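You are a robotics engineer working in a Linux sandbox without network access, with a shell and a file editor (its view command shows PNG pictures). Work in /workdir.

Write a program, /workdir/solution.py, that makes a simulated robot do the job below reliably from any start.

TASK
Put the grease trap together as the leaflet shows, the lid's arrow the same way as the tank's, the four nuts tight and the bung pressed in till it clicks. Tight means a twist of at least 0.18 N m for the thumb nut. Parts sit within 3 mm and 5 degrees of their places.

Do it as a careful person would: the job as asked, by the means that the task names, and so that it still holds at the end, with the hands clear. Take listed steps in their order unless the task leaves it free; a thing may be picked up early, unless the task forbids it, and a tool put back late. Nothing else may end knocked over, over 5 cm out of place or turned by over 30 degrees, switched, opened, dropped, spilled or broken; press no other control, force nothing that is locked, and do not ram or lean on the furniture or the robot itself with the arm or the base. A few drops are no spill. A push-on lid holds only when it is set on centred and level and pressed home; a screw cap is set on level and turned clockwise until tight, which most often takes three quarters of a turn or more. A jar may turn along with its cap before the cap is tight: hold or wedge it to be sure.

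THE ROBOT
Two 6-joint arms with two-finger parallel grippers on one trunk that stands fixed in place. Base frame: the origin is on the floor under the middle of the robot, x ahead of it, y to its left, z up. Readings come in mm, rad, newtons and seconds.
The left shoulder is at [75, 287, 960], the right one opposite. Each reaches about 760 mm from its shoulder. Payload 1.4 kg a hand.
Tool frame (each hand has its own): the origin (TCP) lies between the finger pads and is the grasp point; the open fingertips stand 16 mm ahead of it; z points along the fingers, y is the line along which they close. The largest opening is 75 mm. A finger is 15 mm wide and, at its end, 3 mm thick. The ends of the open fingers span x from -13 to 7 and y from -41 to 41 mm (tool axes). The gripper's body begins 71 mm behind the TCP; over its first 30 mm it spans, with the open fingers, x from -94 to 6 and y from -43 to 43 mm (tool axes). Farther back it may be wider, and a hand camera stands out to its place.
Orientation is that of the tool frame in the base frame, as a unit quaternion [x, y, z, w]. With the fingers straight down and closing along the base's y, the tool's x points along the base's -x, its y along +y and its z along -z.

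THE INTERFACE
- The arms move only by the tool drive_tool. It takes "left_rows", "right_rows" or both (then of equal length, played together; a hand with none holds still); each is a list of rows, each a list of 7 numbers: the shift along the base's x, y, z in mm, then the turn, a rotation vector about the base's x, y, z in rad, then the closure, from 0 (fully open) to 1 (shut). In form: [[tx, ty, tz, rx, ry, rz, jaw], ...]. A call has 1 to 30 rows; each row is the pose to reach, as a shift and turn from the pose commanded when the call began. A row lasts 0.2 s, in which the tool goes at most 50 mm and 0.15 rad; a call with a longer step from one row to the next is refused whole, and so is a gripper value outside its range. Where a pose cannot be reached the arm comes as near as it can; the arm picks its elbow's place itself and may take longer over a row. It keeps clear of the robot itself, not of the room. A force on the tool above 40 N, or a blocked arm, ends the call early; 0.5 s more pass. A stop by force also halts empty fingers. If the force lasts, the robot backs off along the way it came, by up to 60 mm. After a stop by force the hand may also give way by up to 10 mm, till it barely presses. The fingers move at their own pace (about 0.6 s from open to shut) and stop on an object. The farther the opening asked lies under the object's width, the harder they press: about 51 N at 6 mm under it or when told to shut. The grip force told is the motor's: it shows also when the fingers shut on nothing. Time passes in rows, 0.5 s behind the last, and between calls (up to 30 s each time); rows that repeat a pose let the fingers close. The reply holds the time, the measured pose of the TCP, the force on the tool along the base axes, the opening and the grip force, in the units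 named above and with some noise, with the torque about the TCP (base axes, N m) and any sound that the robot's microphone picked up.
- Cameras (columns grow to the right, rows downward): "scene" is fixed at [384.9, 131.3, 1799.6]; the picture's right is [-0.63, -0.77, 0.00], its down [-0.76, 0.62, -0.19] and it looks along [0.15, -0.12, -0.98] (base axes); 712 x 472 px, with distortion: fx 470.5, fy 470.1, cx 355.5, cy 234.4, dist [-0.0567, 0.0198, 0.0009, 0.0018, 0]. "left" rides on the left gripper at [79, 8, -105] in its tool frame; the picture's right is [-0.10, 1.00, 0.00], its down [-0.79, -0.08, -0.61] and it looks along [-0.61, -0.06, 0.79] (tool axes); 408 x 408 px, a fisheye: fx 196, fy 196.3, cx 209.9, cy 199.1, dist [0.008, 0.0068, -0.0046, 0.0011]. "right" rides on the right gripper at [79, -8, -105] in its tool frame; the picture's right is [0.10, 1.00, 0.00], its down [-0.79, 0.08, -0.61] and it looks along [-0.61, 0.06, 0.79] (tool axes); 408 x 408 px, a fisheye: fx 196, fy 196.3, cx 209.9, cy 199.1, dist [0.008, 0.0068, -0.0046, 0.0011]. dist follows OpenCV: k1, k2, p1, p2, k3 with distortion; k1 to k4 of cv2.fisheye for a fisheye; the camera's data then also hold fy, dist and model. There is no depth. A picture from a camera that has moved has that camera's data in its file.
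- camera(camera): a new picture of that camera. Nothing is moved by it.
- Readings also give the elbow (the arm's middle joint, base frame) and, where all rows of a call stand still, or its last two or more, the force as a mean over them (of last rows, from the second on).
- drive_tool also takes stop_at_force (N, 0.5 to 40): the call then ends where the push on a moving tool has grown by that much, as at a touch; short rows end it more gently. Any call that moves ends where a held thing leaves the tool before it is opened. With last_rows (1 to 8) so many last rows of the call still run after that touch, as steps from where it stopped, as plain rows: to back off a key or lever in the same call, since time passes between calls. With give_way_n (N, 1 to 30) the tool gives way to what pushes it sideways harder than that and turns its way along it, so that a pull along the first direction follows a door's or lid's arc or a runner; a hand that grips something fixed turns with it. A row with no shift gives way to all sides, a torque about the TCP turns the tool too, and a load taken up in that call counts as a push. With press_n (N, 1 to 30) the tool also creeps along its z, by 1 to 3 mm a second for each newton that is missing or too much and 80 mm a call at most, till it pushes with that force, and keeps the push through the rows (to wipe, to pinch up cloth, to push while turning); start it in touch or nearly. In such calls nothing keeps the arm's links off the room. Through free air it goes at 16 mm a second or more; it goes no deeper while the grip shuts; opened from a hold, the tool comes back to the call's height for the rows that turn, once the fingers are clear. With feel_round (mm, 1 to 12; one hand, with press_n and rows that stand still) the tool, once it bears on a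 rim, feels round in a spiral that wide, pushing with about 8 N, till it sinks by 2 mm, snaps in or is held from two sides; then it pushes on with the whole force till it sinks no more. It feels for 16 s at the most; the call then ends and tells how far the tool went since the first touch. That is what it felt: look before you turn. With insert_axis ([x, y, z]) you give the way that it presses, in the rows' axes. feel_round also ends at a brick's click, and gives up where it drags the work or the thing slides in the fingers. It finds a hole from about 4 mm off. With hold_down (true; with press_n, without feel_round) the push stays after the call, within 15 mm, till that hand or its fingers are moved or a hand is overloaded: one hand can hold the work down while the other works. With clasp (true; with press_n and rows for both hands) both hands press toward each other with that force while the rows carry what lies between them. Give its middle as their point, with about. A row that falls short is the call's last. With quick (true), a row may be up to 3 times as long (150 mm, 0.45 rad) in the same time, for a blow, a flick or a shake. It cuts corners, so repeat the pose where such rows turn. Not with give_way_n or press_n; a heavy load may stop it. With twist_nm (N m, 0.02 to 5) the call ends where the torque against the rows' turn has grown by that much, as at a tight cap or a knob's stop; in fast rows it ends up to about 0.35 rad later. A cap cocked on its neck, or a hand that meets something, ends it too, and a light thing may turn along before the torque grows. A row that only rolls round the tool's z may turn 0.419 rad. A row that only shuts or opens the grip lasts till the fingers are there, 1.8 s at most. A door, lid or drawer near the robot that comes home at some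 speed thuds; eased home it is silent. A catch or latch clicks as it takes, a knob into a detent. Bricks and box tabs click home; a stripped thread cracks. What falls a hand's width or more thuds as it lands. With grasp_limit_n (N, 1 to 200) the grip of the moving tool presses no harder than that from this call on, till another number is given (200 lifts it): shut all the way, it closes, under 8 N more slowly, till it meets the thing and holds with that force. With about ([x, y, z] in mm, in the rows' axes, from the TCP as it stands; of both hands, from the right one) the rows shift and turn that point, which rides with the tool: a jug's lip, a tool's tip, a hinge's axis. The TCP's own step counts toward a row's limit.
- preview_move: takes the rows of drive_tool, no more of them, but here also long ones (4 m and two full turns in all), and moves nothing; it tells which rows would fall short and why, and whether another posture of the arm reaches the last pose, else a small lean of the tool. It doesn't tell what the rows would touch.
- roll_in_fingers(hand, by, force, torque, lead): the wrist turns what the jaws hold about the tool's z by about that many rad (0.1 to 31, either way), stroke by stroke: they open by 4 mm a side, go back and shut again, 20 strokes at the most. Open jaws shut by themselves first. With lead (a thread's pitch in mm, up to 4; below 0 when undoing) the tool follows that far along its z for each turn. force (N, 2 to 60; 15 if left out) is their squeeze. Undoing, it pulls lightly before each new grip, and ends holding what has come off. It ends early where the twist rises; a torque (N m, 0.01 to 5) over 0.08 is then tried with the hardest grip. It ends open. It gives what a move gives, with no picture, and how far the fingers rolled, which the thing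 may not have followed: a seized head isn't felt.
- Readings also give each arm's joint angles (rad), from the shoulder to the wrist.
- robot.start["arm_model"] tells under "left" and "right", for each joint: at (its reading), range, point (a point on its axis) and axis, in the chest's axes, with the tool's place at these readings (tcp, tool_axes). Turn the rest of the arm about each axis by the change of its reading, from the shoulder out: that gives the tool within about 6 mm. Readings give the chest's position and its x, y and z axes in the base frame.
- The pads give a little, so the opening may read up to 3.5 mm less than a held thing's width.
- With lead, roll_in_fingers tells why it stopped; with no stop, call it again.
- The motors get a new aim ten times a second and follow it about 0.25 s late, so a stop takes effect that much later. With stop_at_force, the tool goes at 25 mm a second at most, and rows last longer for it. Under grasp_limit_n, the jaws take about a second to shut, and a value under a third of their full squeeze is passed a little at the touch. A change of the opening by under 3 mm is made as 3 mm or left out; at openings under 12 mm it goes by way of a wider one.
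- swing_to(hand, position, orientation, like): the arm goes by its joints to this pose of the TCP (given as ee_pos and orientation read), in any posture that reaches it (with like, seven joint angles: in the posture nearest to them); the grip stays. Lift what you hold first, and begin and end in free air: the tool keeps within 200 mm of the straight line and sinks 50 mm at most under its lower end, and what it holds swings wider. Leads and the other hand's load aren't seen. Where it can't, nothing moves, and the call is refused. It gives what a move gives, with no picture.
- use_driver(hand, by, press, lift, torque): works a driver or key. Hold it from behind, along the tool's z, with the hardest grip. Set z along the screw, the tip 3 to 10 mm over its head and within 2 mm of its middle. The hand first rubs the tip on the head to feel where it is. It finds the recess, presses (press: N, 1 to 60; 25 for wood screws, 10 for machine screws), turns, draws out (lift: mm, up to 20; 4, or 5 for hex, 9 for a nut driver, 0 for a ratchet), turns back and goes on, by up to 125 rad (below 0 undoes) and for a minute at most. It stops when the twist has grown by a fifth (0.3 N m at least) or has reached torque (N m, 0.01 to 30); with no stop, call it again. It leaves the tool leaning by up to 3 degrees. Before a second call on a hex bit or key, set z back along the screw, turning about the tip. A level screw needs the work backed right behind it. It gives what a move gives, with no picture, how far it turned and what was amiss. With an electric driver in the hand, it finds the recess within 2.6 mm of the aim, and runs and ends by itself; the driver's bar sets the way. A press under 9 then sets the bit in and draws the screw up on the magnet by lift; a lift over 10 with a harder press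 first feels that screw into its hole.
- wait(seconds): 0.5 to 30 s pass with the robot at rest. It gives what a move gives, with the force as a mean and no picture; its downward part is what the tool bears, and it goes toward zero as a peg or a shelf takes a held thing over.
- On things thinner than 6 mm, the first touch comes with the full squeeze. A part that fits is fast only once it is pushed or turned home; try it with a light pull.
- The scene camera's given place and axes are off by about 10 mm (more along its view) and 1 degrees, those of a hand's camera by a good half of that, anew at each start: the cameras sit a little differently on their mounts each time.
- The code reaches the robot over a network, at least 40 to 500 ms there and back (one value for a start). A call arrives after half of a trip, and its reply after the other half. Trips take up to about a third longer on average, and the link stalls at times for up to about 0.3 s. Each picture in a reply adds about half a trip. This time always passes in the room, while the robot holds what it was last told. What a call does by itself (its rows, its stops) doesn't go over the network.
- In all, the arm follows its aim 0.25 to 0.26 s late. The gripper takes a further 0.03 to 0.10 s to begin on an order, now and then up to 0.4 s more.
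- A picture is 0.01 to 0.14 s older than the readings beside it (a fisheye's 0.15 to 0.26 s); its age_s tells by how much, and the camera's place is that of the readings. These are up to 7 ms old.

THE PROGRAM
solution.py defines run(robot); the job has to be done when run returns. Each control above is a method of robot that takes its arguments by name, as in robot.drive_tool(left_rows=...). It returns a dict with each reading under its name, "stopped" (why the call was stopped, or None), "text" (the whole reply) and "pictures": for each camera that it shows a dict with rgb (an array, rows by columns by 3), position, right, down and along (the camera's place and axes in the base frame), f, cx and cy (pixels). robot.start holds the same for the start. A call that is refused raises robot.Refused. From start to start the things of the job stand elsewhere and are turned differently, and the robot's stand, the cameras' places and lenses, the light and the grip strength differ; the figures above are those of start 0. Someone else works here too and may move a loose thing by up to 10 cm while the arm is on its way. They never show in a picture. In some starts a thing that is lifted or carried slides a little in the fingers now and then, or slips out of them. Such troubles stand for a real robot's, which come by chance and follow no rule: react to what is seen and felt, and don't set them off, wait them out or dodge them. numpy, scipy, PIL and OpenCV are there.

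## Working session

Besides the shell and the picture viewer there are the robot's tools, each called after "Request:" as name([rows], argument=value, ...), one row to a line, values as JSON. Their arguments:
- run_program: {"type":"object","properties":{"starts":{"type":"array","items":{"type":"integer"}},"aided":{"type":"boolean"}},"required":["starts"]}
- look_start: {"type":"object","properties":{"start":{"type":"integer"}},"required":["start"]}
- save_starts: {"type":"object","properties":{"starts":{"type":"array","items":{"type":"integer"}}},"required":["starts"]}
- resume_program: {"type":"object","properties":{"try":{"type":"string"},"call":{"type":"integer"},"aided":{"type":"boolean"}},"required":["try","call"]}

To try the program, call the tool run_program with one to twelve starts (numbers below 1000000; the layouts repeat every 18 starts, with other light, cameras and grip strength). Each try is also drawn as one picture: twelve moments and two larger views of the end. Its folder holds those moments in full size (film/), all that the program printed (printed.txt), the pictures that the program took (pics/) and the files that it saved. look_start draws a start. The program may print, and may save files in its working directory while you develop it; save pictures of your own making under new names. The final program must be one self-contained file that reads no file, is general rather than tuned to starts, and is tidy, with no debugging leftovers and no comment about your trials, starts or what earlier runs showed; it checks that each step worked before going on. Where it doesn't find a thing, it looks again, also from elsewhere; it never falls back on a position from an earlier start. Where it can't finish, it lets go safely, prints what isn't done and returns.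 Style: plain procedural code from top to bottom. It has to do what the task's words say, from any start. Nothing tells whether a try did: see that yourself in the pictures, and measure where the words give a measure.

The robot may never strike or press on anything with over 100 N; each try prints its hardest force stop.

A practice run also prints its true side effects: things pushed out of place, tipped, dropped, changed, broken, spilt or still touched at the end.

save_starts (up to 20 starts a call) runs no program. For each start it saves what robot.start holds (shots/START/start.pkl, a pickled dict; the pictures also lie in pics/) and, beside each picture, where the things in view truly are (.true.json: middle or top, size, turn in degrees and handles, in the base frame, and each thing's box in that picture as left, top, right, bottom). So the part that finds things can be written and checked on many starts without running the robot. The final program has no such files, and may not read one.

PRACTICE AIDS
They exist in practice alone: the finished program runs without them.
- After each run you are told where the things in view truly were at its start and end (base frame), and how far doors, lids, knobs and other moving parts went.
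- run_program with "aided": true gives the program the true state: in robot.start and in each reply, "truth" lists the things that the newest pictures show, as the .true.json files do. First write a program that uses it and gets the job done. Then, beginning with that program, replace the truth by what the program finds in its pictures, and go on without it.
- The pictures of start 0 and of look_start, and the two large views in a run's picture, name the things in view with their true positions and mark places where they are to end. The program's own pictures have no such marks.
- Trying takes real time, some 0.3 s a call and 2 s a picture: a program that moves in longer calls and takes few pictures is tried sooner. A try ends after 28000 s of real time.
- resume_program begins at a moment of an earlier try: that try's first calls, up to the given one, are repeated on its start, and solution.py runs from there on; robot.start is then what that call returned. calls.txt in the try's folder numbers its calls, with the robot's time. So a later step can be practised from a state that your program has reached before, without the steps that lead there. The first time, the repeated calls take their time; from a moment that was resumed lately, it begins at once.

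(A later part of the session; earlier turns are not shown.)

```bash
cd /workdir && cat src/d_things.py
```

```text
# ---------------------------------------------------------------- the things of the job
# Each frame has its origin in the middle of the thing's underside; the arrows of tank and lid are +x.

FLANGE_TOP, STUD_TOP, RIB_TOP, TANK_FLOOR, SPIGOT_TOP, LID_THICKNESS = 114, 132, 106, 18, 38, 6
WALL = np.array([109, 64])
STUDS = [(-108, 74), (108, 74), (108, -74), (-108, -74)]
SLOT_X = {"screen": -35, "baffle": 10, "weir": 55}
PLATE_HEIGHT = {"screen": 90, "baffle": 92, "weir": 72}
RACK_X = {"screen": 290, "baffle": 190, "weir": 240}
STRAINER_X, SPIGOT_X, BUNG_HOLE_X, BUNG_PLUG, THREAD_PITCH = -73, 84, 80, 6.2, 1
NUTS = ["nut 1", "nut 2", "nut 3", "nut 4"]
FACING_FRONT = rot_x(90 * DEG)
LID_LABEL = mark(rectangle(-60.2, 60.2, -60.2, -29.9), LID_THICKNESS, YELLOW)

SHAPES = {
    "trunk": prism(rectangle(-110, 185, -455, 455), 815, 880),  # the plate under the arms, well grown
    "board": joined(mark(rectangle(-359.5, 359.5, -139.3, 139.3, 8), 0),
                    shape(solids=[block(rectangle(-360, 360, -140, 140), -12, 0), block(circle(13, 115, -105, 12), 0, 4)]),
                    shape(solids=[block(rectangle(x - 8, x + 8, 4, 128), 0, 17) for x in RACK_X.values()])),
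    "tank": joined(
        mark(rectangle(-122, 122, -86, 86, 8), FLANGE_TOP),
        rim(rectangle(-107, 107, -62, 62), TANK_FLOOR, FLANGE_TOP, 15),
        walls(107, 62, 122, 86, FLANGE_TOP - 3, FLANGE_TOP),
        walls(107, 62, 109.5, 64.5, 14, FLANGE_TOP - 2),
        shape([outline_edges(rectangle(-109.2, 109.2, -64, 64), 13, FLANGE_TOP - 3, top=False)],
              [block(rectangle(-108, 108, -63, 63), 14, TANK_FLOOR)]),
        placed(pose((0, -65.2, 0), FACING_FRONT), mark(rectangle(-60, 60, 58.9, 88.6), 0, YELLOW)),
        placed(pose((0, 0, 84), rot_y(-90 * DEG)), prism(circle(19.8), 109.5, 132)),
        placed(pose((0, 0, 40), rot_y(90 * DEG)), prism(circle(19.3), 109.5, 132.3, DARK)),
        shape(solids=[block(rectangle(x - 5, x + 5, y - 5, y + 5), TANK_FLOOR, RIB_TOP)
                      for x in SLOT_X.values() for y in (-57, 57)]),
        prism(circle(10.3, SPIGOT_X), TANK_FLOOR, SPIGOT_TOP, bottom=False),
        *[prism(circle(2.8, x, y, 16), FLANGE_TOP, STUD_TOP) for x, y in STUDS]),
    "screen": joined(plate(PLATE_HEIGHT["screen"]),
                     *[placed(pose(R=rot_z(turn) @ rot_y(-90 * DEG)), mark(rectangle(11, 81, -51, 51), 1.5))
                       for turn in (0, np.pi)]),
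    "baffle": plate(PLATE_HEIGHT["baffle"], BLUE),
    "weir": plate(PLATE_HEIGHT["weir"], YELLOW),
    "strainer": joined(shape([outline_edges(rectangle(-57.6, 57.6, -28.6, 28.6), 0, 78, rim=2.5)]),
                       rim(rectangle(-55.2, 55.2, -26, 26), 0, 78, 2.5),
                       shape(solids=[block(rectangle(-57.6, 57.6, -28.6, 28.6), 0, 78)]),
                       prism(rectangle(-5.8, 5.8, -25.5, 25.5), 78, 91.5, bottom=False)),
    "pipe": joined(prism(circle(13.9), 0, 80), rim(circle(10.9), 0, 80, 3)),
    "lid": joined(prism(rectangle(-121.8, 121.8, -85.8, 85.8, 8), 0, LID_THICKNESS),
                  prism(rectangle(-38.5, 38.5, -7.3, 7.3), LID_THICKNESS, 31.6),
                  LID_LABEL,
                  rim(circle(11.3, BUNG_HOLE_X), 0, LID_THICKNESS),
                  *[rim(circle(3.5, x, y, 12), 0, LID_THICKNESS) for x, y in STUDS]),
    "bung": joined(prism(circle(9.1), .5, BUNG_PLUG, ORANGE, top=False, upright=False),
                   prism(circle(14.4), BUNG_PLUG, 10.5, ORANGE), prism(circle(8.5), 10.5, 24, bottom=False)),
    **{nut: joined(prism(circle(13.25), 5.5, 18, RED), prism(circle(7.8), 0, 5.5, RED, top=False),
                   mark(circle(3, sides=12), 18, DARK)) for nut in NUTS},
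}

# Where the parts board keeps each part.  This only tells where to look first.
BOARD_PLACE = {"tank": pose((0, 42, 0)), "strainer": pose((215, -75, 0)), "pipe": pose((325, -75, 0)),
               "lid": pose((-262, 0, 0), rot_z(90 * DEG)), "bung": pose((115, -105, 1)),
               **{name: pose((x, 66, 0)) for name, x in RACK_X.items()},
               **{nut: pose((-125 + 60 * k, -105, 0)) for k, nut in enumerate(NUTS)}}
# Free places on the board, to set a part down for a new grip.
SPARE_PLACE = {**BOARD_PLACE, "pipe": pose((275, -75, 0)), "bung": pose((65, -100, 0))}
# The places in the tank's frame, as the leaflet shows them.
GOAL = {"strainer": pose((STRAINER_X, 0, TANK_FLOOR), rot_z(90 * DEG)), "pipe": pose((SPIGOT_X, 0, TANK_FLOOR)),
        "lid": pose((0, 0, FLANGE_TOP)), **{name: pose((x, 0, TANK_FLOOR)) for name, x in SLOT_X.items()}}
WEIGHT = {"screen": 1.1, "baffle": .8, "weir": .8, "strainer": 1., "pipe": .3, "lid": 3., "bung": .1,
          **{nut: .1 for nut in NUTS}}  # newtons


def kit_shape(places):
    return joined(SHAPES["board"], *[placed(M, SHAPES[name]) for name, M in places.items()])


# ---------------------------------------------------------------- the arms

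HANDS = ("left", "right")
SIDE = {"left": 1, "right": -1}
JOINT_LOW = np.array([-2.583, -1.535, .035, -1.535, .035, -2.059])
JOINT_HIGH = np.array([3.019, 2.059, 3.054, 1.535, 3.106, 2.059])
STIFFNESS = np.array([80, 80, 80, 10, 10, 10.])  # N m per rad
FRICTION = np.array([5, 15, 14, 9, 8, 8.]) / 1000  # how far a joint trails its command
JERK = np.array([1.2, 2.5, 3.5, 4, 2.5, 2]) / 1000  # by how much a joint misses a small step
JOINT_SETS = np.array(list(np.ndindex(*[2] * 6)))[1:]
UPPER_ARM, FOREARM, ELBOW_KINK = 264, np.hypot(245, 60), np.arctan2(60, 245)
FLIP = np.diag([-1., 1, -1])
FULL_OPENING = 75
# A finger, from tip to root: z, outer face, and z, x, y of its slanted far edge; y counts from the pad.
FINGER = np.array([(14.8, 3., 14.8, -2.3, -.4), (6.8, 4.2, 6.8, -11.7, -.1), (-1.2, 5.5, -1.2, -19.7, .3),
                   (-13.2, 7.8, -11.2, -27.8, .7), (-25.2, 12.7, -21.2, -35.9, 1.1),
                   (-37.2, 17.5, -31.2, -44.2, 1.5), (-49.2, 22.2, -41.2, -52.9, 2.)])
FINGER_FRONT = 7.4


def shoulder(hand):
    return np.array([60, 300 * SIDE[hand], 960.])


def arm_chain(hand, q):
    """The tool's pose, and a point on and the direction of each joint's axis."""
    s = SIDE[hand]
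    R0 = rot_z(-s * q[0])
    R1 = R0 @ rot_y(q[1])
    R2 = R1 @ rot_y(q[2] - np.pi / 2)
    R3 = R2 @ rot_y(q[3] - np.pi / 2)
    R4 = R3 @ rot_x(s * (q[4] - np.pi / 2))
    R5 = R4 @ rot_z(s * q[5])
    points = np.cumsum([shoulder(hand), R0 @ (20, 0, 0), R1 @ (0, 0, UPPER_ARM), R2 @ (245, 0, 60),
                        R3 @ (0, 0, -74), np.zeros(3)], axis=0)
    axes = np.array([-s * UP, R0[:, 1], R0[:, 1], R0[:, 1], s * R3[:, 0], s * R4[:, 2]])
    return pose(points[5] + R5 @ (-44, 0, -166.3), R5 @ FLIP), points, axes


def arm_jacobian(hand, q, point=None):
    """Shift of a point (the TCP if none) and turn of the tool for each joint's turn, in base axes."""
    tool, points, axes = arm_chain(hand, q)
    return np.hstack([np.cross(axes, (tool[:3, 3] if point is None else point) - points), axes]).T


def arm_joints(hand, tool, least_bend=0.):
    """The joint angles for a tool pose, and how far the arm must stretch (516 at the most)."""
    s = SIDE[hand]
    wrist = apply(tool, (-44, 0, -166.3)) - shoulder(hand)
    bearing = heading(wrist)
    M = rot_z(-bearing) @ tool[:3, :3] @ FLIP
    pitch = np.arctan2(M[0, 2], M[2, 2])
    x, z = np.hypot(wrist[0], wrist[1]) - 20 + 74 * np.sin(pitch), wrist[2] + 74 * np.cos(pitch)
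    stretch = np.hypot(x, z)
    cosine = (stretch ** 2 - UPPER_ARM ** 2 - FOREARM ** 2) / (2 * UPPER_ARM * FOREARM)
    bend = np.arccos(np.clip(cosine, -1, np.cos(least_bend)))
    lift = np.arctan2(x, z) - np.arctan2(FOREARM * np.sin(bend), UPPER_ARM + FOREARM * np.cos(bend))
    return np.array([-s * bearing, lift, bend + ELBOW_KINK, pitch + np.pi - lift - bend - ELBOW_KINK,
                     np.pi / 2 - s * np.arcsin(np.clip(M[1, 2], -1, 1)), s * np.arctan2(M[1, 0], M[1, 1])]), stretch


def own_weight_torque(hand, q):
    tool, points, axes = arm_chain(hand, q)
    middles = np.vstack([points[0], (points[1:4] + points[2:5]) / 2, points[5], apply(tool, (-44, 0, -90))])
    weights = np.array([0, 14.4, 9.8, 4.6, 3.9, 7.8]) / 1000
    levers = np.triu(np.ones((6, 6))) * weights @ middles - points * np.cumsum(weights[::-1])[::-1, None]
    return (np.cross(levers, -UP) * axes).sum(1)


def tool_axes(bearing, tilt):
    """Fingers tilted from straight down toward the bearing, closing level, with the camera behind."""
    return rot_z(bearing) @ rot_y(-tilt) @ FLIP


def finger_outline(opening):
    """The fingers' edges as the hand's camera sees them."""
    edges, front = [], np.array([1., 0, 0])
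    for s in (1, -1):
        out = np.array([0, s, 0.])
        outer = np.c_[np.full(7, FINGER_FRONT), s * (opening / 2 + FINGER[:, 1]), FINGER[:, 0]]
        far = np.c_[FINGER[:, 3], s * (opening / 2 + FINGER[:, 4]), FINGER[:, 2]]
        tip = np.array([FINGER_FRONT, far[0, 1], far[0, 2]])
        edges += [edge(a, b, front, out, 9, 9, PRINTED, ANY) for a, b in zip([tip, *outer], outer)]
        edges += [edge(a, b, -out, -front, 9, 9, PRINTED, ANY) for a, b in zip([tip, *far[:-2]], far)]
    return shape(edges)


def gripper_solids(opening):
    """What hides things from the hand's own camera, a little grown."""
    solids = [block(rectangle(-100, 11, -50, 50), -200, -62), block(rectangle(-100, 11, -62, 62), -75, -56)]
    sections = [(17, 4.5, -4), (-13, 9.5, -32), (-56, 27, -72)]
    for s in (1, -1):
        for pair in zip(sections, sections[1:]):
            solids.append(hull([(x, s * (opening / 2 + y), z) for z, thick, far in pair
                                for x in (far, 9) for y in (-1, thick)]))
    return solids


def arm_solids(hand, q):
    """What an arm hides from the scene camera, well grown."""
    tool, points, _ = arm_chain(hand, q)
    spine = [*points[1:5], apply(tool, (-20, 0, -40)), apply(tool, (70, 0, -120))]
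    cube = 55 * (2 * np.array(list(np.ndindex(2, 2, 2))) - 1)
    return [hull(np.vstack([a + cube, b + cube])) for a, b in zip(spine, spine[1:])]


def spread_points(corners, step):
    """Points about `step` apart on all lines between the given corners."""
    corners = np.array(corners, float)
    return np.vstack([np.linspace(a, b, int(np.linalg.norm(b - a) / step) + 2)
                      for k, a in enumerate(corners) for b in corners[:k]])


def finger_points():
    points = []
    for z in np.r_[16:-47:-3.5, -53:-72:-9]:
        far = np.interp(-z, np.r_[-FINGER[:4, 2], 46], np.r_[FINGER[:4, 3], -92])
        thick = np.interp(-z, -FINGER[:, 0], FINGER[:, 1])
        points += [(x, y, z) for x in np.linspace(far, FINGER_FRONT, 5 + int(-far / 30)) for y in (0, thick)]
    return np.array(points)


def body_points():
    """Points on the gripper's body, its motors, the camera and the camera's rod."""
    ring = circle(1, sides=10)
    camera = [(90 + 16 * np.cos(a), y, -127 + 16 * np.sin(a)) for a in np.arange(4) * 90 * DEG for y in (-20, -7, 7, 20)]
    return np.vstack([spread_points([(x, y, z) for x in (-94, 6) for y in (-43, 43)], 9) for z in (-71, -86, -101)]
                     + [np.c_[ring * r + (-44, 0), np.full(10, z)] for r, z in ((31, -125), (40, -150), (45, -185))]
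                     + [camera, np.linspace((-15, 0, -126), (75, 0, -126), 12)])


FINGER_POINTS, BODY_POINTS = finger_points(), body_points()
```

```bash
cd /workdir && cat src/h_grip.py
```

```text
# ---------------------------------------------------------------- taking and leaving

ALL_ROUND, BOTH_WAYS = np.arange(0, 360, 15) * DEG, (0, np.pi)
PAD = np.array([2., 0, 10])  # the middle of the pads' ends, in the tool's frame
HARDEST = 200
# For each thing: the opening to take it, the openings that hold it, the opening to leave it, its height above the pads.
JAWS = {"strainer": (72, (48, 60), 63, 26), "pipe": (44, (23, 30), 35, 26), "lid": (34, (12, 18), 34, 30),
        "bung": (36, (13, 19), 30, 25), **{name: (26, (1.2, 4.6), 14, 36) for name in SLOT_X},
        **{nut: (42, (23.5, 30), 42, 25) for nut in NUTS}}
JAWS_ON_HANDLE = (30, (8, 15), 24, 26)  # the strainer, taken by its handle


def grip_at(point, tilt, bearing=0.):
    """The tool's pose that has the pads' ends at a point, fingers tilted toward the bearing."""
    return pose(point, tool_axes(bearing, tilt)) @ pose(-PAD)


def grip_above(height, tilt, bearing=0.):
    """The grip on an upright round thing that keeps the fingertips just above a height."""
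    return grip_at((0, 0, height + 4.8 * np.cos(tilt) + 5.4 * np.sin(tilt)), tilt, bearing)


def backed(tool, height):
    """The tool drawn up and back, in the upright plane between its fingers."""
    ahead = unit(np.cross(tool[:3, 1], UP))
    return pose(height * (UP - ahead * np.clip(ahead @ tool[:3, 2], -.5, .5))) @ tool


def hand_room(tool, opening, scene):
    """How near the hand comes to the things of a scene; the parts that its camera cannot watch need more room."""
    fingers = fingers_at(opening)
    unseen = distance(apply(tool, np.vstack([BODY_POINTS, fingers[fingers[:, 0] < -45]])), scene)
    return min(distance(apply(tool, fingers), scene), unseen - 3, unseen / 2.5)


def room_from_above(tool, opening, scene):
    return min(hand_room(M, opening, scene) for M in (tool, backed(tool, 15), backed(tool, 36), raised(tool, 30)))


def ease(hand, tool, opening, scene, rise):
    """How well the hand gets to a pose from above; negative if it hardly does."""
    reach = min(reach_margin(hand, tool), reach_margin(hand, raised(tool, rise)) + 3)
    if reach < -10:
        return reach - 100
    room, q = room_from_above(tool, opening, scene), true_joints(hand, tool)[0]
    return (.35 * min(reach, 22) + 3 * min(reach - 6, 0) + 4 * min(room - 4, 0) + .15 * min(room, 20)
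            - 2 * abs(q[4] - np.pi / 2) - abs(q[5])
            - 15 * sum(np.linalg.norm(between(tool, M) * (1, 1, 1, 60, 60, 60)) < 14 for M in S.blocked))


def opening_for(name):
    return S.jaws[name][2 if S.parent[name] == "tank" and name != "lid" else 0]


def stop_short(name, tool, scene):
    """How far above its place a thing must be left to slide on, for the hand to keep clear of the tank."""
    heights = range(0, 40, 2) if name in ("strainer", *SLOT_X) else [0]
    return next((h for h in heights if hand_room(raised(tool, h), S.jaws[name][2], scene) > 2), heights[-1])


def leaving_ease(hand, name, tool, scene, rise):
    short = stop_short(name, tool, scene) if reach_margin(hand, tool) > -10 else 0
    return ease(hand, raised(tool, short), S.jaws[name][2], scene, rise - short) - .5 * short


def stand(name):
    """The pose of a thing if it stood quite upright."""
    return pose(where(name)[:3, 3], rot_z(heading(where(name)[:3, 0])))


def alike_turns(name):
    """The turns about its upright axis after which a thing is as before."""
    return [pose(R=rot_z(turn)) for turn in ((0,) if name == "lid" else ALL_ROUND if name in ROUND else BOTH_WAYS)]


def choose_grip(name, styles, goal, rise):
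    """Picks the hand and the style of grip that suit both where the thing is and where it is to go.

    Gives the score, the hand, and the tool's pose on the thing for taking and for leaving.
    A plate may be taken with the little lean that its rack allows."""
    scene, start, end = obstacles(name), stand(name), where("tank") @ goal
    leans = (0, -2.5, 2.5) if name in SLOT_X and S.parent[name] == "board" else (0,)
    options = []
    for hand in HANDS:
        for style, cost in styles:
            grips = [turn @ style for turn in alike_turns(name)]
            leave, k = max((leaving_ease(hand, name, end @ grip, scene, rise), k) for k, grip in enumerate(grips))
            takes = [(pose(R=rot_y(lean * DEG)) @ grip, 1.5 * abs(lean)) for lean in leans for grip in grips]
            options += [(ease(hand, start @ grip, opening_for(name), scene, 20) - extra + leave - cost, hand, grip, grips[k])
                        for grip, extra in takes]
    plan = max(options, key=lambda option: option[0])
    log("plan", name, float(plan[0]), plan[1], "lean %.1f" % (plan[2][2, 1] / DEG), apply(plan[2], PAD), np.arccos(-plan[3][2, 2]) / DEG, "take reach/room", round(reach_margin(plan[1], start @ plan[2])), round(hand_room(start @ plan[2], opening_for(name), scene), 1), "short", stop_short(name, end @ plan[3], scene), "leave reach/room", [round(reach_margin(plan[1], raised(end @ plan[3], h))) for h in (0, rise)], round(hand_room(end @ plan[3], S.jaws[name][2], scene), 1))  #dev
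    return plan


def park(hand):
    bearing = .5 * SIDE[hand]
    travel(hand, pose(shoulder(hand) + rot_z(bearing) @ (250, 0, 60), tool_axes(bearing, 0)))


def use(hand):
    """Takes the other hand out of the way and lets this one get its bearings."""
    other = HANDS[hand == "left"]
    if S.working != hand and (S.working or np.linalg.norm((where(other)[:3, 3] - where("tank")[:3, 3])[:2]) < 520):
        park(other)
    S.working = hand
    if hand not in S.oriented:
        for k, spot in enumerate([(-40 * SIDE[hand], -130, 290), (40, -60, 240)]):
            spot = apply(where("tank"), spot)
            tool = pose(spot, tool_axes(heading(spot - shoulder(hand)) - .5 * k * SIDE[hand], 25 * DEG))
            travel(hand, leaned_into_reach(hand, tool), FULL_OPENING)
            picture = snapshot(hand)
            see_kit(picture)
            for name in ("board", *BOARD_PLACE):
                see(picture, name, least=.62)
            see_fingers(picture)
            find(picture, "tank")
        S.oriented.append(hand)


def in_fingers(hand, name):
    return S.jaw[hand] > .99 and S.jaws[name][1][0] < S.opening[hand] < S.jaws[name][1][1]


def holds_well(hand, name):
    """Whether the carried thing still lies in the fingers so that it can be brought to its place."""
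    goal, rise = S.errand
    shift = np.linalg.norm(between(S.grip, inverse(local_pose(name))) * (1, 1, 1, 57, 57, 57))
    planned, now = (leaving_ease(hand, name, tool, obstacles(name), rise)
                    for tool in (where("tank") @ goal @ S.grip, tool_for(name, goal)))
    log("  holds", float(shift), float(planned), float(now))  #dev
    return shift < 4 or shift < 13 and now > planned - 12


def see_load(picture):
    """Checks that the carried thing lies in the fingers as before, and notes it if it has slid down or swung."""
    hand, before, change = picture["camera"], S.cov.copy(), None
    name = held_by(hand)
    still, pads = try_fit(picture, name)[0], inverse(local_pose(name)) @ pose(PAD)
    if name in SLOT_X and still and still["match"] < .68:
        hanging = [raised(where(name) @ pads @ pose(R=rot_y(angle * DEG)) @ inverse(pads), -12) for angle in range(-36, 37, 12)]
        if best_guess(picture, name, hand, hanging, (4, 6, 6, 4 * DEG, 3 * DEG, 2 * DEG), .66, still["score"] + 15):
            raise Trouble(f"the {name} hangs loosely in the fingers")
    lever, shift = np.hypot(*pads[:2, 3]), .7 if name in SLOT_X else 2
    slide = (0, 0, min(7, SHAPES[name]["edges"][:, 2].max() / 5), 0, 0, 0)
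    swing = (shift, .1, shift, .1 * DEG, (2.5 + lever / 15) * DEG, .1 * DEG)
    top = still["score"] if still else 0
    for sigma, frame, doubt in ((slide, np.eye(4), 3), (swing, pads, 10)):
        loosen(name, sigma, frame)
        fit, seen, H = try_fit(picture, name)
        log("  load", name, *["(%d %.2f %.1f %s)" % (f["count"], f["match"], f["score"], between(seen, f["pose"]) * (1, 1, 1, 57, 57, 57)) for f in (still, fit) if f])  #dev
        if fit and fit["match"] > .6 and fit["score"] - doubt > top:
            step = between(seen, fit["pose"])
            if step[2] < -1.5 or sigma is swing and np.linalg.norm(step * (1, 1, 1, 60, 60, 60)) > 2:
                top, change = fit["score"] - doubt, (S.cov.copy(), fit, seen, H)
    S.cov = change[0] if change else before
    if change:
        log("  SLID", between(change[2], change[1]["pose"]) * (1, 1, 1, 57, 57, 57))  #dev
        absorb(hand, name, *change[1:])
        if not holds_well(hand, name):
            raise Trouble(f"the {name} has shifted in the fingers")


def watch(hand, *names, load=True):
    """Looks at the tank, which a touch may have shifted, at the named things, and at what the hand carries."""
    loosen("tank", (.4, .4, 0, 0, 0, .1 * DEG))
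    found = look(hand, "tank", *names)
    name = held_by(hand)
    if name and not in_fingers(hand, name):
        raise Trouble(f"the {name} has left the fingers")
    if name and load:
        see_load(S.picture)
    tell(name) if name else 0  #dev
    return found


def check_arrow(picture):
    """The lid's outline fits both ways round; its label tells which way the arrow points."""
    turned = pose(R=rot_z(np.pi))
    fits = [try_fit(picture, "lid", label)[0] for label in (LID_LABEL, placed(turned, LID_LABEL))]
    if all(fits) and fits[1]["match"] > fits[0]["match"] + .5:
        put("lid", S.parent["lid"], where("lid") @ turned)
        raise Trouble("the lid lies the other way round")


def confirm(hand, name):
    """Makes sure that a thing is where it is thought to be, before the hand closes in on it."""
    for camera in (hand, "scene"):
        picture = snapshot(camera)
        see_kit(picture)
        if name != "tank":
            see(picture, "tank", least=GOOD_MATCH)
        before = where(name)
        if name == "tank" and S.parent["lid"] == "tank" and see(picture, "lid", least=GOOD_MATCH):
            see(picture, "tank")
            return
        found = find(picture, name)
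        if found is False:
            seek(hand, name)
            raise Trouble(f"the {name} was not where it was thought to be")
        if np.linalg.norm(between(before, where(name)) * (1, 1, 1, 0, 0, 60 * (name not in ROUND))) > 20:
            raise Trouble(f"the {name} has moved")
        if name == "lid":
            check_arrow(picture)
        if found:
            return


def close_in(hand, name, grip, opening, hover):
    """Brings the open fingers round a thing, to a tool pose given in its frame."""
    use(hand)
    loosen(name, (1, 1, 0, 0, 2 * DEG * (name in SLOT_X), .5 * DEG))
    travel(hand, leaned_into_reach(hand, raised(backed(stand(name) @ grip, hover), 30)), opening)
    confirm(hand, name)
    move(hand, backed(stand(name) @ grip, hover), 10)
    confirm(hand, name)
    settle(hand, backed(stand(name) @ grip, hover), 1.5, 4)
    tell(name) if name != "tank" else 0  #dev
    move(hand, stand(name) @ grip, 8)
    get_round(hand, name, grip)


def get_round(hand, name, grip):
    """Corrects by sight the pose of the open fingers round a thing."""
    for _ in range(3):
        look(hand, "board", *sorted({"tank", name}, key=lambda other: other == name))
        log("closing in", between(stand(name) @ grip, where(hand)) * (1, 1, 1, 57, 57, 57), *rd(hand))  #dev
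        if (np.array(miss(hand, stand(name) @ grip, PAD)) < (1.2, 1.8, .018)).all():
            break
        settle(hand, stand(name) @ grip, 1, 1.5, .015, PAD)
    log("closed in", between(stand(name) @ grip, where(hand)) * (1, 1, 1, 57, 57, 57))  #dev
    if max(miss(hand, stand(name) @ grip, PAD)) > 6:
        S.blocked.append(stand(name) @ grip)
        raise Trouble(f"the fingers do not get round the {name}")


def lift_out(hand, name):
    """Lifts the thing just gripped straight up, pulling a little harder while it sticks."""
    start, foot = where(hand), where(name)[2, 3]
    for pull in (0, 1.5, 3, 5):
        drive(hand, pressing(hand, line(where(hand), raised(start, 26), 5), pull * UP, where(name)[:3, 3]))
        log("lifted", float(pull), where(name)[2, 3] - foot, between(raised(start, 26), where(hand)) * (1, 1, 1, 57, 57, 57), *rd(hand))  #dev
        if where(name)[2, 3] > foot + 20:
            return True
    return False


def grasp(hand, name, grip, leave):
    """Shuts the fingers on a thing, notes how it lies between them and lifts it a little."""
    lies, support, place = inverse(where(hand)) @ stand(name) @ grip, S.parent[name], where(name)
    set_jaws(hand, 0, HARDEST)
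    log("shut", *rd(hand))  #dev
    if not in_fingers(hand, name):
        raise Trouble(f"the {name} is not in the fingers")
    lies = pose(lies[:3, 3] * (1, 0, 1), rot_y(turn_vector(lies[:3, :3])[1]))
    put(name, hand, where(hand) @ lies @ inverse(leave), np.zeros(6))
    loosen(name, (.7, .3, .7, .5 * DEG, .7 * DEG, .5 * DEG), leave @ pose(PAD))
    S.grip = leave
    if not lift_out(hand, name) or not in_fingers(hand, name):
        put(name, support, place)
        raise Trouble(f"the {name} does not come up")


def grip_anew(hand, name):
    """Stands a plate that has shifted on an end of the tank's flange, lowest corner first, and grips it afresh."""
    ends = [pose((x, 0, FLANGE_TOP)) for x in (-115, 115)]
    end = max(ends, key=lambda end: reach_margin(hand, where("tank") @ end @ S.grip))
    slant = S.grip @ local_pose(name)
    corner = min(np.array([(0, -60.8, 0), (0, 60.8, 0)]), key=lambda corner: apply(slant, corner)[2])
    place = end @ pose(corner, rot_x(turn_vector(slant[:3, :3])[0])) @ pose(-corner)
    carry(hand, name, raised(place, 30))
    loosen(name, (2, 2, 2, DEG, 2 * DEG, DEG))
    line_up(hand, name, raised(place, 14), 1.5, .02, name, load=False)
    guide(hand, name, [place])
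    watch(hand, load=False)
    x, y, _ = apply(inverse(where("tank")) @ where(name), corner) - corner
    put(name, "tank", where("tank") @ pose((x, y, FLANGE_TOP)), (1.5, 8, .3, .2 * DEG, 1.5 * DEG, 1.5 * DEG))
    poses = line(where(hand), where(name) @ S.grip, 4) + [where(name) @ S.grip] * 4
    try:
        drive(hand, pressing(hand, poses, -4 * UP, apply(poses[-1], PAD)), grasp_limit_n=2)
        drive(hand, [wanted_joints(hand, where(hand))] * 4, [1, 1, closure(12), closure(12)])
        tell(name)  #dev
        get_round(hand, name, S.grip)
    finally:
        grasp(hand, name, S.grip, S.grip)


def set_back(hand, name):
    """Sets the carried thing down on the board."""
    scene = obstacles(name)
    places = [inverse(where("tank")) @ where("board") @ SPARE_PLACE[name] @ turn for turn in alike_turns(name)]
    place = max(places, key=lambda place: ease(hand, tool_for(name, place), S.jaws[name][0], scene, 25))
    travel(hand, leaned_into_reach(hand, tool_for(name, raised(place, 28))))
    look(hand, "board", "tank")
    for height in (8, -3):
        move(hand, leaned_into_reach(hand, tool_for(name, raised(place, height))), 5)
    put(name, "board", on_ground(where(name)[:3, 3], heading(where(name)[:3, 0])), (3, 3, .3, .005, .005, .03))
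    let_go(hand, S.jaws[name][0], 40)


def rake_out(name):
    """Sweeps a small thing out from under the tank's flange with the shut fingers, leaned away from the wall."""
    spot = apply(inverse(where("tank")), where(name)[:3, 3])
    inward = pose(R=where("tank")[:3, :3] @ rot_z(heading(np.clip(spot[:2], -WALL, WALL) - spot[:2])))
    scene, options = obstacles(name), []
    for hand, side, turn, tilt, lean, depth in product(HANDS, (1, -1), (60, 75, 90, 105), (-5, 10, 25, 40),
                                                       (25, 30, 35, 40), (10, 13, 17, 22)):
        axes = rot_z(side * turn * DEG) @ rot_x(-side * lean * DEG) @ tool_axes(0, tilt * DEG)
        flank = rot_z((turn - 90) * DEG)[:, 0]
        behind = np.array([depth, 3 + 22 * flank[1], 15])
        points = [(depth - 35, -28, 50), (depth, -28, 15), behind, behind - (depth + 30) * flank]
        path = [inward @ pose(np.multiply(p, (1, side, 1)), axes) @ pose(-PAD) for p in points]
        poses = [pose(where(name)[:3, 3]) @ M for M in path]
        reach = min(reach_margin(hand, M) for M in poses)
        if reach > -4:
            room = min(hand_room(M, 0, scene) for M in poses)
            options.append((min(reach, 20) / 4 + 6 * min(room - 3.5, 0) + depth - .2 * lean, hand, path))
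            options[-1] += ((side, turn, tilt, lean, depth, round(reach), round(room, 1)),)  #dev
    if not options:
        raise Trouble(f"no hand gets behind the {name}")
    log("rake", spot, *[(round(o[0], 1), o[1], o[3]) for o in sorted(options, key=lambda option: -option[0])[:2]])  #dev
    options = [o[:3] for o in options]  #dev
    _, hand, path = max(options, key=lambda option: option[0])
    use(hand)
    travel(hand, pose(where(name)[:3, 3]) @ path[0], 0)
    confirm(hand, name)
    move(hand, pose(where(name)[:3, 3]) @ path[1], 7)
    for _ in range(2):
        look(hand, "board", "tank", name)
        settle(hand, pose(where(name)[:3, 3]) @ path[1], 1, 1.5, .02, PAD)
    poses = [pose(where(name)[:3, 3]) @ M for M in path]
    tell(name)  #dev
    drive(hand, commands_along(hand, way_through(poses[1:], 5)))
    put(name, "board", on_ground(apply(where(hand), PAD) + 21 * unit((poses[3] - poses[2])[:3, 3]), 0), (4, 4, .3, .005, .005, .03))
    move(hand, leaned_into_reach(hand, raised(where(hand), 35)), 7)
    find(snapshot(hand), name)
    tell(name)  #dev


def take(name, styles, goal, rise):
    """Picks a thing up and tells with which hand.  One that is held already gets a new grip if it needs one."""
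    hand, S.errand = S.parent[name], (goal, rise)
    if hand in HANDS:
        if S.setbacks % 2 and holds_well(hand, name):
            return hand
        if name in SLOT_X:
            grip_anew(hand, name)
            return hand
        set_back(hand, name)
    score, hand, grip, leave = choose_grip(name, styles, goal, rise)
    if hand not in S.oriented:
        use(hand)
        score, hand, grip, leave = choose_grip(name, styles, goal, rise)
    if name in ("bung", *NUTS) and S.parent[name] == "board":
        if room_from_above(stand(name) @ grip, opening_for(name), obstacles("trunk", "board", "bung", *NUTS)) < 2:
            rake_out(name)
            raise Trouble(f"the {name} stood too near the tank")
    if score < -100:
        raise Trouble(f"no hand reaches both the {name} and its place")
    close_in(hand, name, grip, opening_for(name), S.jaws[name][3])
    checkpoint("round " + name)  #dev
    support = S.parent[name]
    grasp(hand, name, grip, leave)
    if support == "board":
        move(hand, leaned_into_reach(hand, backed(where(hand), 12)), 7)
        look(hand, "board", name)
        see_load(S.picture)
    tell(name)  #dev
    checkpoint("took " + name)  #dev
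    return hand


def tool_for(name, place):
    """The tool's pose that has the carried thing at a place in the tank's frame."""
    return where("tank") @ place @ inverse(local_pose(name))


def off(name, place):
    """How far a thing is from a place in the tank's frame: level, in height, and in tilt."""
    gap = between(where("tank") @ place, where(name))
    return np.hypot(gap[0], gap[1]), gap[2], np.hypot(gap[3], gap[4])


def carry(hand, name, place):
    """Carries the thing to a place in the tank's frame and makes sure that the tank is still there."""
    travel(hand, leaned_into_reach(hand, tool_for(name, place)))
    confirm(hand, "tank")


def line_up(hand, name, place, level, angle, *names, load=True):
    """Lowers the carried thing to a place and corrects it by sight."""
    watch(hand, *names, load=load)
    guide(hand, name, [place], 7)
    for _ in range(4):
        watch(hand, *names, load=load)
        aim, point = tool_for(name, place), local_pose(name)[:3, 3]
        if (np.array(miss(hand, aim, point)) <= (1.2 * level, 3.5, 1.2 * angle)).all():
            break
        settle(hand, aim, level, 3, angle, point)


def guide(hand, name, places, step=5, spot=(0, 0, 0), push=(0, 0, 0)):
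    """Leads the carried thing through places, with a push (N) at a spot of it; places and push in the tank's frame."""
    poses = way_through([where(hand)] + [tool_for(name, place) for place in places], step) or [where(hand)]
    spots = [apply(tool @ local_pose(name), spot) for tool in poses]
    drive(hand, pressing(hand, poses, where("tank")[:3, :3] @ push, spots))


def pressing(hand, poses, forces, spots):
    """Joint commands that follow the poses and push at a spot with a force (N); one of each for all poses, or for each."""
    forces, spots = (np.broadcast_to(v, (len(poses), 3)) for v in (forces, spots))
    return [q + arm_jacobian(hand, q, spot)[:3].T @ force / 1000 / STIFFNESS
            for q, force, spot in zip(commands_along(hand, poses), forces, spots)]


def jiggle(hand, name, place, spot, force, size, turn=0., rows=28, push=(0, 0, 0)):
    """Presses a spot of the carried thing down and rubs it to and fro about its place, to find a hole or a slot."""
    tool, at = tool_for(name, place), apply(where("tank") @ place, spot)
    t = np.arange(1, rows + 1)
    fade = np.minimum(1, (rows - t) / 3)
    angle = heading(where("tank")[:3, 0]) + (RANDOM.uniform(0, 7) + .27 * t) * (name not in SLOT_X)
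    shifts = np.c_[np.cos(angle), np.sin(angle), 0 * t] * (size * fade * np.sin(t * np.pi / 4))[:, None]
    poses = [pose(at + shift, rot_z(yaw)) @ pose(-at) @ tool for shift, yaw in zip(shifts, turn * fade * np.sin(.6 * t))]
    ways = unit(np.diff(shifts, axis=0, prepend=0))
    drive(hand, pressing(hand, poses, force * (.3 * ways - UP) + where("tank")[:3, :3] @ push, at + shifts))


def let_go(hand, opening, rise):
    """Eases off whatever push there is, opens the fingers and draws the hand up."""
    tool = where(hand)
    drive(hand, [wanted_joints(hand, tool)] * 3, [S.jaw[hand], closure(opening), closure(opening)])
    move(hand, leaned_into_reach(hand, raised(tool, rise)), 7)


def leave_thing(hand, name, rise=35):
    """Lets go of the thing in or on the tank."""
    put(name, "tank", where(name), (.8, .8, 1.2, .7 * DEG, .7 * DEG, .7 * DEG))
    let_go(hand, S.jaws[name][2], rise)


def seated(hand, name, goal, level=2.5, height=4.5):
    """Looks whether a thing that was let go sits in its place."""
    found = watch(hand, *(["lid"] if S.parent["lid"] == "tank" and name != "lid" else []), name)[name]
    tell(name)  #dev
    log("left", found, np.array(off(name, goal)) * (1, 1, 57))  #dev
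    return found is not False and (np.array(off(name, goal)) < (level, height, 4 * DEG)).all()


def check_seat(hand, name, goal, **tolerance):
    if not seated(hand, name, goal, **tolerance):
        raise Trouble(f"the {name} does not sit in its place")


def check_inside(hand, name, goal, sigma, **tolerance):
    """Looks into the tank from one side of a thing and, if that leaves doubt, from the other."""
    for shift in (-30, 100):
        put(name, "tank", where("tank") @ goal, sigma)
        spot = apply(where("tank"), (goal[0, 3] + shift * SIDE[hand], -30, 200))
        travel(hand, leaned_into_reach(hand, pose(spot, tool_axes(heading(spot - shoulder(hand)), 20 * DEG))))
        if seated(hand, name, goal, **tolerance):
            return
    raise Trouble(f"the {name} does not sit in its place")


def recover():
    """After a step went wrong, trusts the bearings less and brings the working hand into a safe state."""
    hand = S.working
    if hand is None:
        return
    S.cov[SLOTS[hand, "offset"], SLOTS[hand, "offset"]] += .003 ** 2 * np.eye(6)
    loosen("tank", (1.5, 1.5, 0, 0, 0, .4 * DEG))
    name = held_by(hand)
    if name and not in_fingers(hand, name):
        last = where(name)
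        put(name, "board", on_ground(last[:3, 3], heading(last[:3, 0])))
        let_go(hand, max(S.jaws[name][2], 20), 50)
        seek(hand, name)
    elif name:
        move(hand, leaned_into_reach(hand, raised(where(hand), 20)), 7)
    else:
        let_go(hand, S.opening[hand] + 12 * (S.jaw[hand] > .99), 50)
```

```bash
cd /workdir && cat src/b_shapes.py src/c_vision.py
```

```text
# ---------------------------------------------------------------- shapes
# A shape has edge samples, to be found in pictures, and convex solids, which hide and obstruct.
# Sample columns: point, tangent, normals of both faces, widths of both faces, length, kind, colour.

SHARP, SMOOTH, PRINTED = 0, 1, 2
ANY, RED, ORANGE = (0, 0, 0), (1, -.6, -.4), (.8, 0, -.8)
YELLOW, BLUE, DARK = (.5, .5, -1), (-1, 0, 1), (-.58, -.58, -.58)


def edge(a, b, n1, n2, w1, w2, kind, colour):
    length = np.linalg.norm(b - a)
    count = int(length / 2.03) + 1
    points = a + np.outer((np.arange(count) + .5) / count, b - a)
    rest = np.r_[(b - a) / length, n1, n2, w1, w2, length / count, kind, colour]
    return np.hstack([points, np.tile(rest, (count, 1))])


def rectangle(x0, x1, y0, y1, radius=0):
    corners = []
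    for k, (x, y) in enumerate([(x1 - radius, y1 - radius), (x0 + radius, y1 - radius),
                                (x0 + radius, y0 + radius), (x1 - radius, y0 + radius)]):
        for a in (k + np.linspace(0, 1, 6 if radius else 1)) * np.pi / 2:
            corners.append((x + radius * np.cos(a), y + radius * np.sin(a)))
    return np.array(corners)


def circle(radius, x=0, y=0, sides=28):
    a = np.arange(sides) * 2 * np.pi / sides
    return np.c_[x + radius * np.cos(a), y + radius * np.sin(a)]


def outline_edges(outline, z0, z1, colour=ANY, top=True, bottom=True, upright=True, rim=99):
    """Edges of an upright prism; a clockwise outline is a hole, and z0 == z1 is a printed mark."""
    ring = np.c_[outline, np.zeros(len(outline))]
    along = np.roll(ring, -1, 0) - ring
    size = np.linalg.norm(along, axis=1)
    out = np.cross(unit(along), UP)
    rim = min(rim, np.ptp(outline, axis=0).min())
    parts = []
    for k, a in enumerate(ring):
        b = a + along[k]
        if top:
            kind = PRINTED if z0 == z1 else SHARP
            parts.append(edge(a + z1 * UP, b + z1 * UP, UP, out[k], rim, z1 - z0, kind, colour))
        if bottom and z1 > z0:
            parts.append(edge(a + z0 * UP, b + z0 * UP, -UP, out[k], rim, z1 - z0, SHARP, colour))
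        if upright and z1 > z0:
            kind = SMOOTH if out[k] @ out[k - 1] > .8 else SHARP
            parts.append(edge(a + z0 * UP, a + z1 * UP, out[k - 1], out[k], size[k - 1], size[k], kind, colour))
    return np.vstack(parts)


def hull(points):
    planes = ConvexHull(points).equations
    return planes[np.unique(planes.round(4), axis=0, return_index=True)[1]]


def block(outline, z0, z1):
    return hull([(x, y, z) for x, y in outline for z in (z0, z1)])


def shape(edges=(), solids=()):
    return {"edges": np.vstack([np.zeros((0, 19)), *edges]), "solids": list(solids)}


def prism(outline, z0, z1, colour=ANY, **which):
    return shape([outline_edges(outline, z0, z1, colour, **which)],
                 [block(outline[::2] if len(outline) > 20 else outline, z0, z1)])


def mark(outline, z, colour=ANY):
    return shape([outline_edges(outline, z, z, colour)])


def rim(outline, z0, z1, width=99):
    return shape([outline_edges(outline[::-1], z0, z1, bottom=False, upright=False, rim=width)])


def walls(x0, y0, x1, y1, z0, z1):
    """Four solids that leave the middle, 2 * x0 by 2 * y0, free."""
    return shape(solids=[block(rectangle(*r), z0, z1) for r in
                         [(x0, x1, -y1, y1), (-x1, -x0, -y1, y1), (-x1, x1, y0, y1), (-x1, x1, -y1, -y0)]])


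def plate(height, colour=ANY):
    """A thin plate; its corners count several times, as they alone show its height when it is seen edge-on."""
    part = prism(rectangle(-1.5, 1.5, -60.8, 60.8), 0, height, colour)
    edges = part["edges"]
    corners = edges[abs(edges[:, 3]) > .9] * np.r_[0, np.ones(13), 2, np.ones(4)]
    return shape([edges, *[corners] * 3], part["solids"])


def placed(M, part):
    edges, R = part["edges"].copy(), M[:3, :3]
    edges[:, :12] = (edges[:, :12].reshape(-1, 3) @ R.T).reshape(-1, 12)
    edges[:, :3] += M[:3, 3]
    return shape([edges], [planes @ inverse(M) for planes in part["solids"]])


def joined(*parts):
    return shape([p["edges"] for p in parts], [s for p in parts for s in p["solids"]])


# ---------------------------------------------------------------- edges in pictures

def camera_pose(picture):
    u, _, v = np.linalg.svd(np.column_stack([picture["right"], picture["down"], picture["along"]]))
    return pose(picture["position"], u @ v)


def project(picture, X):
    """Pixels of points given in the camera's frame."""
    k = picture["dist"]
    if picture.get("model") == "fisheye":
        r = np.hypot(X[..., 0], X[..., 1]) + 1e-9
        t = np.arctan2(r, X[..., 2])
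        s = t * np.polyval([k[3], k[2], k[1], k[0], 1], t * t) / r
        x, y = X[..., 0] * s, X[..., 1] * s
    else:
        a, b = X[..., 0] / X[..., 2], X[..., 1] / X[..., 2]
        r2 = a * a + b * b
        s = np.polyval([k[4], k[1], k[0], 1], r2)
        x = a * s + 2 * k[2] * a * b + k[3] * (r2 + 2 * a * a)
        y = b * s + k[2] * (r2 + 2 * b * b) + 2 * k[3] * a * b
    return np.stack([picture["cx"] + picture["f"] * x, picture["cy"] + picture["fy"] * y], -1)


def hidden(points, solids, margin):
    """Which points (camera frame) lie behind one of the solids, grown by the margin."""
    if not solids or not len(points):
        return np.zeros(len(points), bool)
    planes = np.vstack(solids)
    first = np.cumsum([0] + [len(s) for s in solids[:-1]])
    slope = points @ planes[:, :3].T + 1e-9
    t = (margin - planes[:, 3]) / slope
    enter = np.maximum.reduceat(np.where(slope < 0, t, 0), first, axis=1)
    leave = np.minimum.reduceat(np.where(slope > 0, t, 1), first, axis=1)
    return (enter < leave).any(1)


def in_picture(picture, X, uv, border=6):
    height, width = picture["rgb"].shape[:2]
    inside = (uv > border).all(-1) & (uv < (width - border, height - border)).all(-1)
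    if picture.get("model") == "fisheye":
        return inside & (np.hypot(uv[..., 0] - picture["cx"], uv[..., 1] - picture["cy"]) < 1.09 * picture["f"])
    return inside & (X[..., 2] > 0)


def visible_samples(picture, part, M, blockers, spacing=3.):
    """The samples of a shape at pose M (camera frame) that should show, about `spacing` pixels apart."""
    seen = placed(M, part)
    e = seen["edges"]
    X, kind = e[:, :3], e[:, 15]
    sight, scale = -unit(X), picture["f"] / np.linalg.norm(X, axis=1)
    face1, face2 = (sight * e[:, 6:9]).sum(1), (sight * e[:, 9:12]).sum(1)
    contour = np.where(kind == PRINTED, face1 > .08, face1 * face2 < 0)
    crease = (kind == SHARP) & (np.minimum(face1 * e[:, 12], face2 * e[:, 13]) * scale > 2.5)
    uv = project(picture, X)
    step = (project(picture, X + .1 * e[:, 3:6]) - uv) * 10
    pixels = np.linalg.norm(step, axis=1) * e[:, 14]
    ids = np.flatnonzero((contour | crease) & in_picture(picture, X, uv))
    ids = ids[np.diff(np.floor(np.cumsum(pixels[ids]) / spacing), prepend=0) > 0]
    ids = ids[~hidden(X[ids], seen["solids"], -.25)]
    ids = ids[~hidden(X[ids], blockers, 0)]
    normal = unit(step[ids]) @ [[0, 1], [-1, 0]]
    outward = np.where(kind[ids, None] == PRINTED, 0, e[ids, 6:9]) + e[ids, 9:12]
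    normal *= np.sign(((project(picture, X[ids] + .1 * outward) - uv[ids]) * normal).sum(1) + 1e-12)[:, None]
    jacobian = np.stack([((project(picture, apply(M @ nudge(d), part["edges"][ids, :3])) - uv[ids]) * normal).sum(1)
                         for d in np.eye(6) * 1e-4], 1) * 1e4
    return {"ids": ids, "uv": uv[ids], "normal": normal, "jacobian": jacobian,
            "colour": e[ids, 16:19] * contour[ids, None], "weight": np.where(contour[ids], 1, .6)}


def edge_peaks(picture, samples, reach):
    """Offsets (pixels) and strengths of the edges that cross each sample's normal."""
    if "float" not in picture:
        picture["float"] = picture["rgb"].astype(np.float32)
    r = np.arange(-reach - 3, reach + 3.01, .5)
    normal = samples["normal"][:, None]
    line = samples["uv"][:, None] + r[:, None] * normal
    profile = 0
    for k in (-1.6, -.55, .55, 1.6):
        at = (line + k * normal @ [[0, 1], [-1, 0]]).astype(np.float32)
        profile = profile + cv2.remap(picture["float"], at, None, cv2.INTER_LINEAR, borderMode=cv2.BORDER_REPLICATE) / 4
    slope = gaussian_filter1d(profile, 1.3, axis=1, order=1) * 2
    signed = np.maximum(-(slope * samples["colour"][:, None]).sum(2), 0)
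    e = np.where(samples["colour"].any(1)[:, None], signed, np.linalg.norm(slope, axis=2))
    before, here, after = e[:, 5:-7], e[:, 6:-6], e[:, 7:-5]
    peak = (here > before) & (here >= after)
    offset = r[6:-6] + np.where(peak, .25 * (after - before) / (2 * here - before - after + 1e-6), 0)
    strongest = cv2.dilate(e, np.ones((1, 17), np.uint8))[:, 6:-6]
    strength = peak * here ** 2 / (here ** 2 + 5. ** 2) * np.sqrt(here / (strongest + 1e-6))
    order = np.argsort(-strength, axis=1)[:, :3 + reach // 2]
    return np.take_along_axis(offset, order, 1), np.take_along_axis(strength, order, 1)


def edge_odds(offset, strength, shift, blur, reach):
    """How much likelier than clutter each peak is for a sample that lies `shift` along its normal."""
    clutter = (strength.sum(-1, keepdims=True) + 1) / (2 * reach + 6)
    return strength * np.exp(-.5 * ((offset - shift) / blur) ** 2) / (2.5 * blur * clutter)


def search_edges(picture, samples, mean, cov):
    """Tries many nudges around the expected one and gives the best few that differ."""
    J = samples["jacobian"]
    spread = np.sqrt(np.quantile(((J @ cov) * J).sum(1), .97))
    reach = int(np.clip(3.5 * spread + 3, 5, 60))
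    offset, strength = edge_peaks(picture, samples, reach)
    grid = np.arange(-reach, reach + .01, .5)
    prior, metric, worth = np.linalg.inv(cov), J.T @ J / len(J), min(.3, 60 / len(J))
    tries = mean + np.vstack([np.zeros(6), RANDOM.multivariate_normal(np.zeros(6), 1.5 * cov, 3000)])
    blur = max(spread / 4, 1.2)
    for level in range(12):
        odds = edge_odds(offset[:, None], strength[:, None], grid[None, :, None], blur, reach).sum(2)
        table = np.pad(np.log(.4 + odds) * samples["weight"][:, None], ((0, 0), (1, 1)), constant_values=-.5)
        cells = np.clip(np.rint(2 * (tries @ J.T + reach)).astype(int) + 1, 0, len(grid) + 1)
        score = worth * table[np.arange(len(J)), cells].sum(1) - .5 * (((tries - mean) @ prior) * (tries - mean)).sum(1)
        order, best = np.argsort(-score)[:600], []
        while len(order) and len(best) < 12:
            best.append(tries[order[0]])
            apart = tries[order] - best[-1]
            order = order[((apart @ metric) * apart).sum(1) > (1.2 * blur) ** 2]
        if blur <= 1.2 and level >= 2:
            break
        local = np.linalg.inv(prior + metric / (.6 * blur) ** 2)
        steps = RANDOM.multivariate_normal(np.zeros(6), local, 120) * np.linspace(0, 1.3, 120)[:, None]
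        tries = (np.array(best)[:, None] + steps).reshape(-1, 6)
        blur = max(blur * .75, 1.2)
    return best[:4]


def refine_edges(picture, part, expected, M, prior, blockers):
    """Settles the pose M on the nearest edges; None if too little of the shape shows."""
    for blurs in ((1.6, 1.3, 1.1, 1.), (.9, .8, .7, .7, .7)):
        samples = visible_samples(picture, part, M, blockers)
        J, step = samples["jacobian"], np.zeros(6)
        if len(J) < 8:
            return None
        offset, strength = edge_peaks(picture, samples, 5)
        worth, away = min(.3, 60 / len(J)), between(expected, M)
        for blur in blurs:
            odds = edge_odds(offset, strength, (J @ step)[:, None], blur, 5)
            match = odds.sum(1) / (.4 + odds.sum(1))
            target = (odds * offset).sum(1) / (odds.sum(1) + 1e-9)
            weight = match * samples["weight"] * worth / .5 ** 2
            information = (J.T * weight) @ J
            pull = (J.T * weight) @ target
            step = np.linalg.solve(information + prior, pull - prior @ away)
        M = M @ nudge(step)
    away = between(expected, M)
    return {"pose": M, "information": information, "pull": pull - information @ step, "count": len(J),
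            "match": np.average(match, weights=samples["weight"]), "samples": samples,
            "residual": target - J @ step, "matches": match,
            "score": worth * np.log(.4 + odds.sum(1)) @ samples["weight"] - .5 * away @ prior @ away}


def fit_shape(picture, part, expected, cov, blockers):
    """Finds a shape near its expected pose (camera frame); cov is that of a nudge in its own axes."""
    samples = visible_samples(picture, part, expected, blockers, 4.)
    if len(samples["ids"]) < 8:
        return None
    prior = np.linalg.inv(cov)
    fits = [refine_edges(picture, part, expected, expected @ nudge(v), prior, blockers)
            for v in search_edges(picture, samples, np.zeros(6), cov)]
    return max(filter(None, fits), key=lambda fit: fit["score"], default=None)
```

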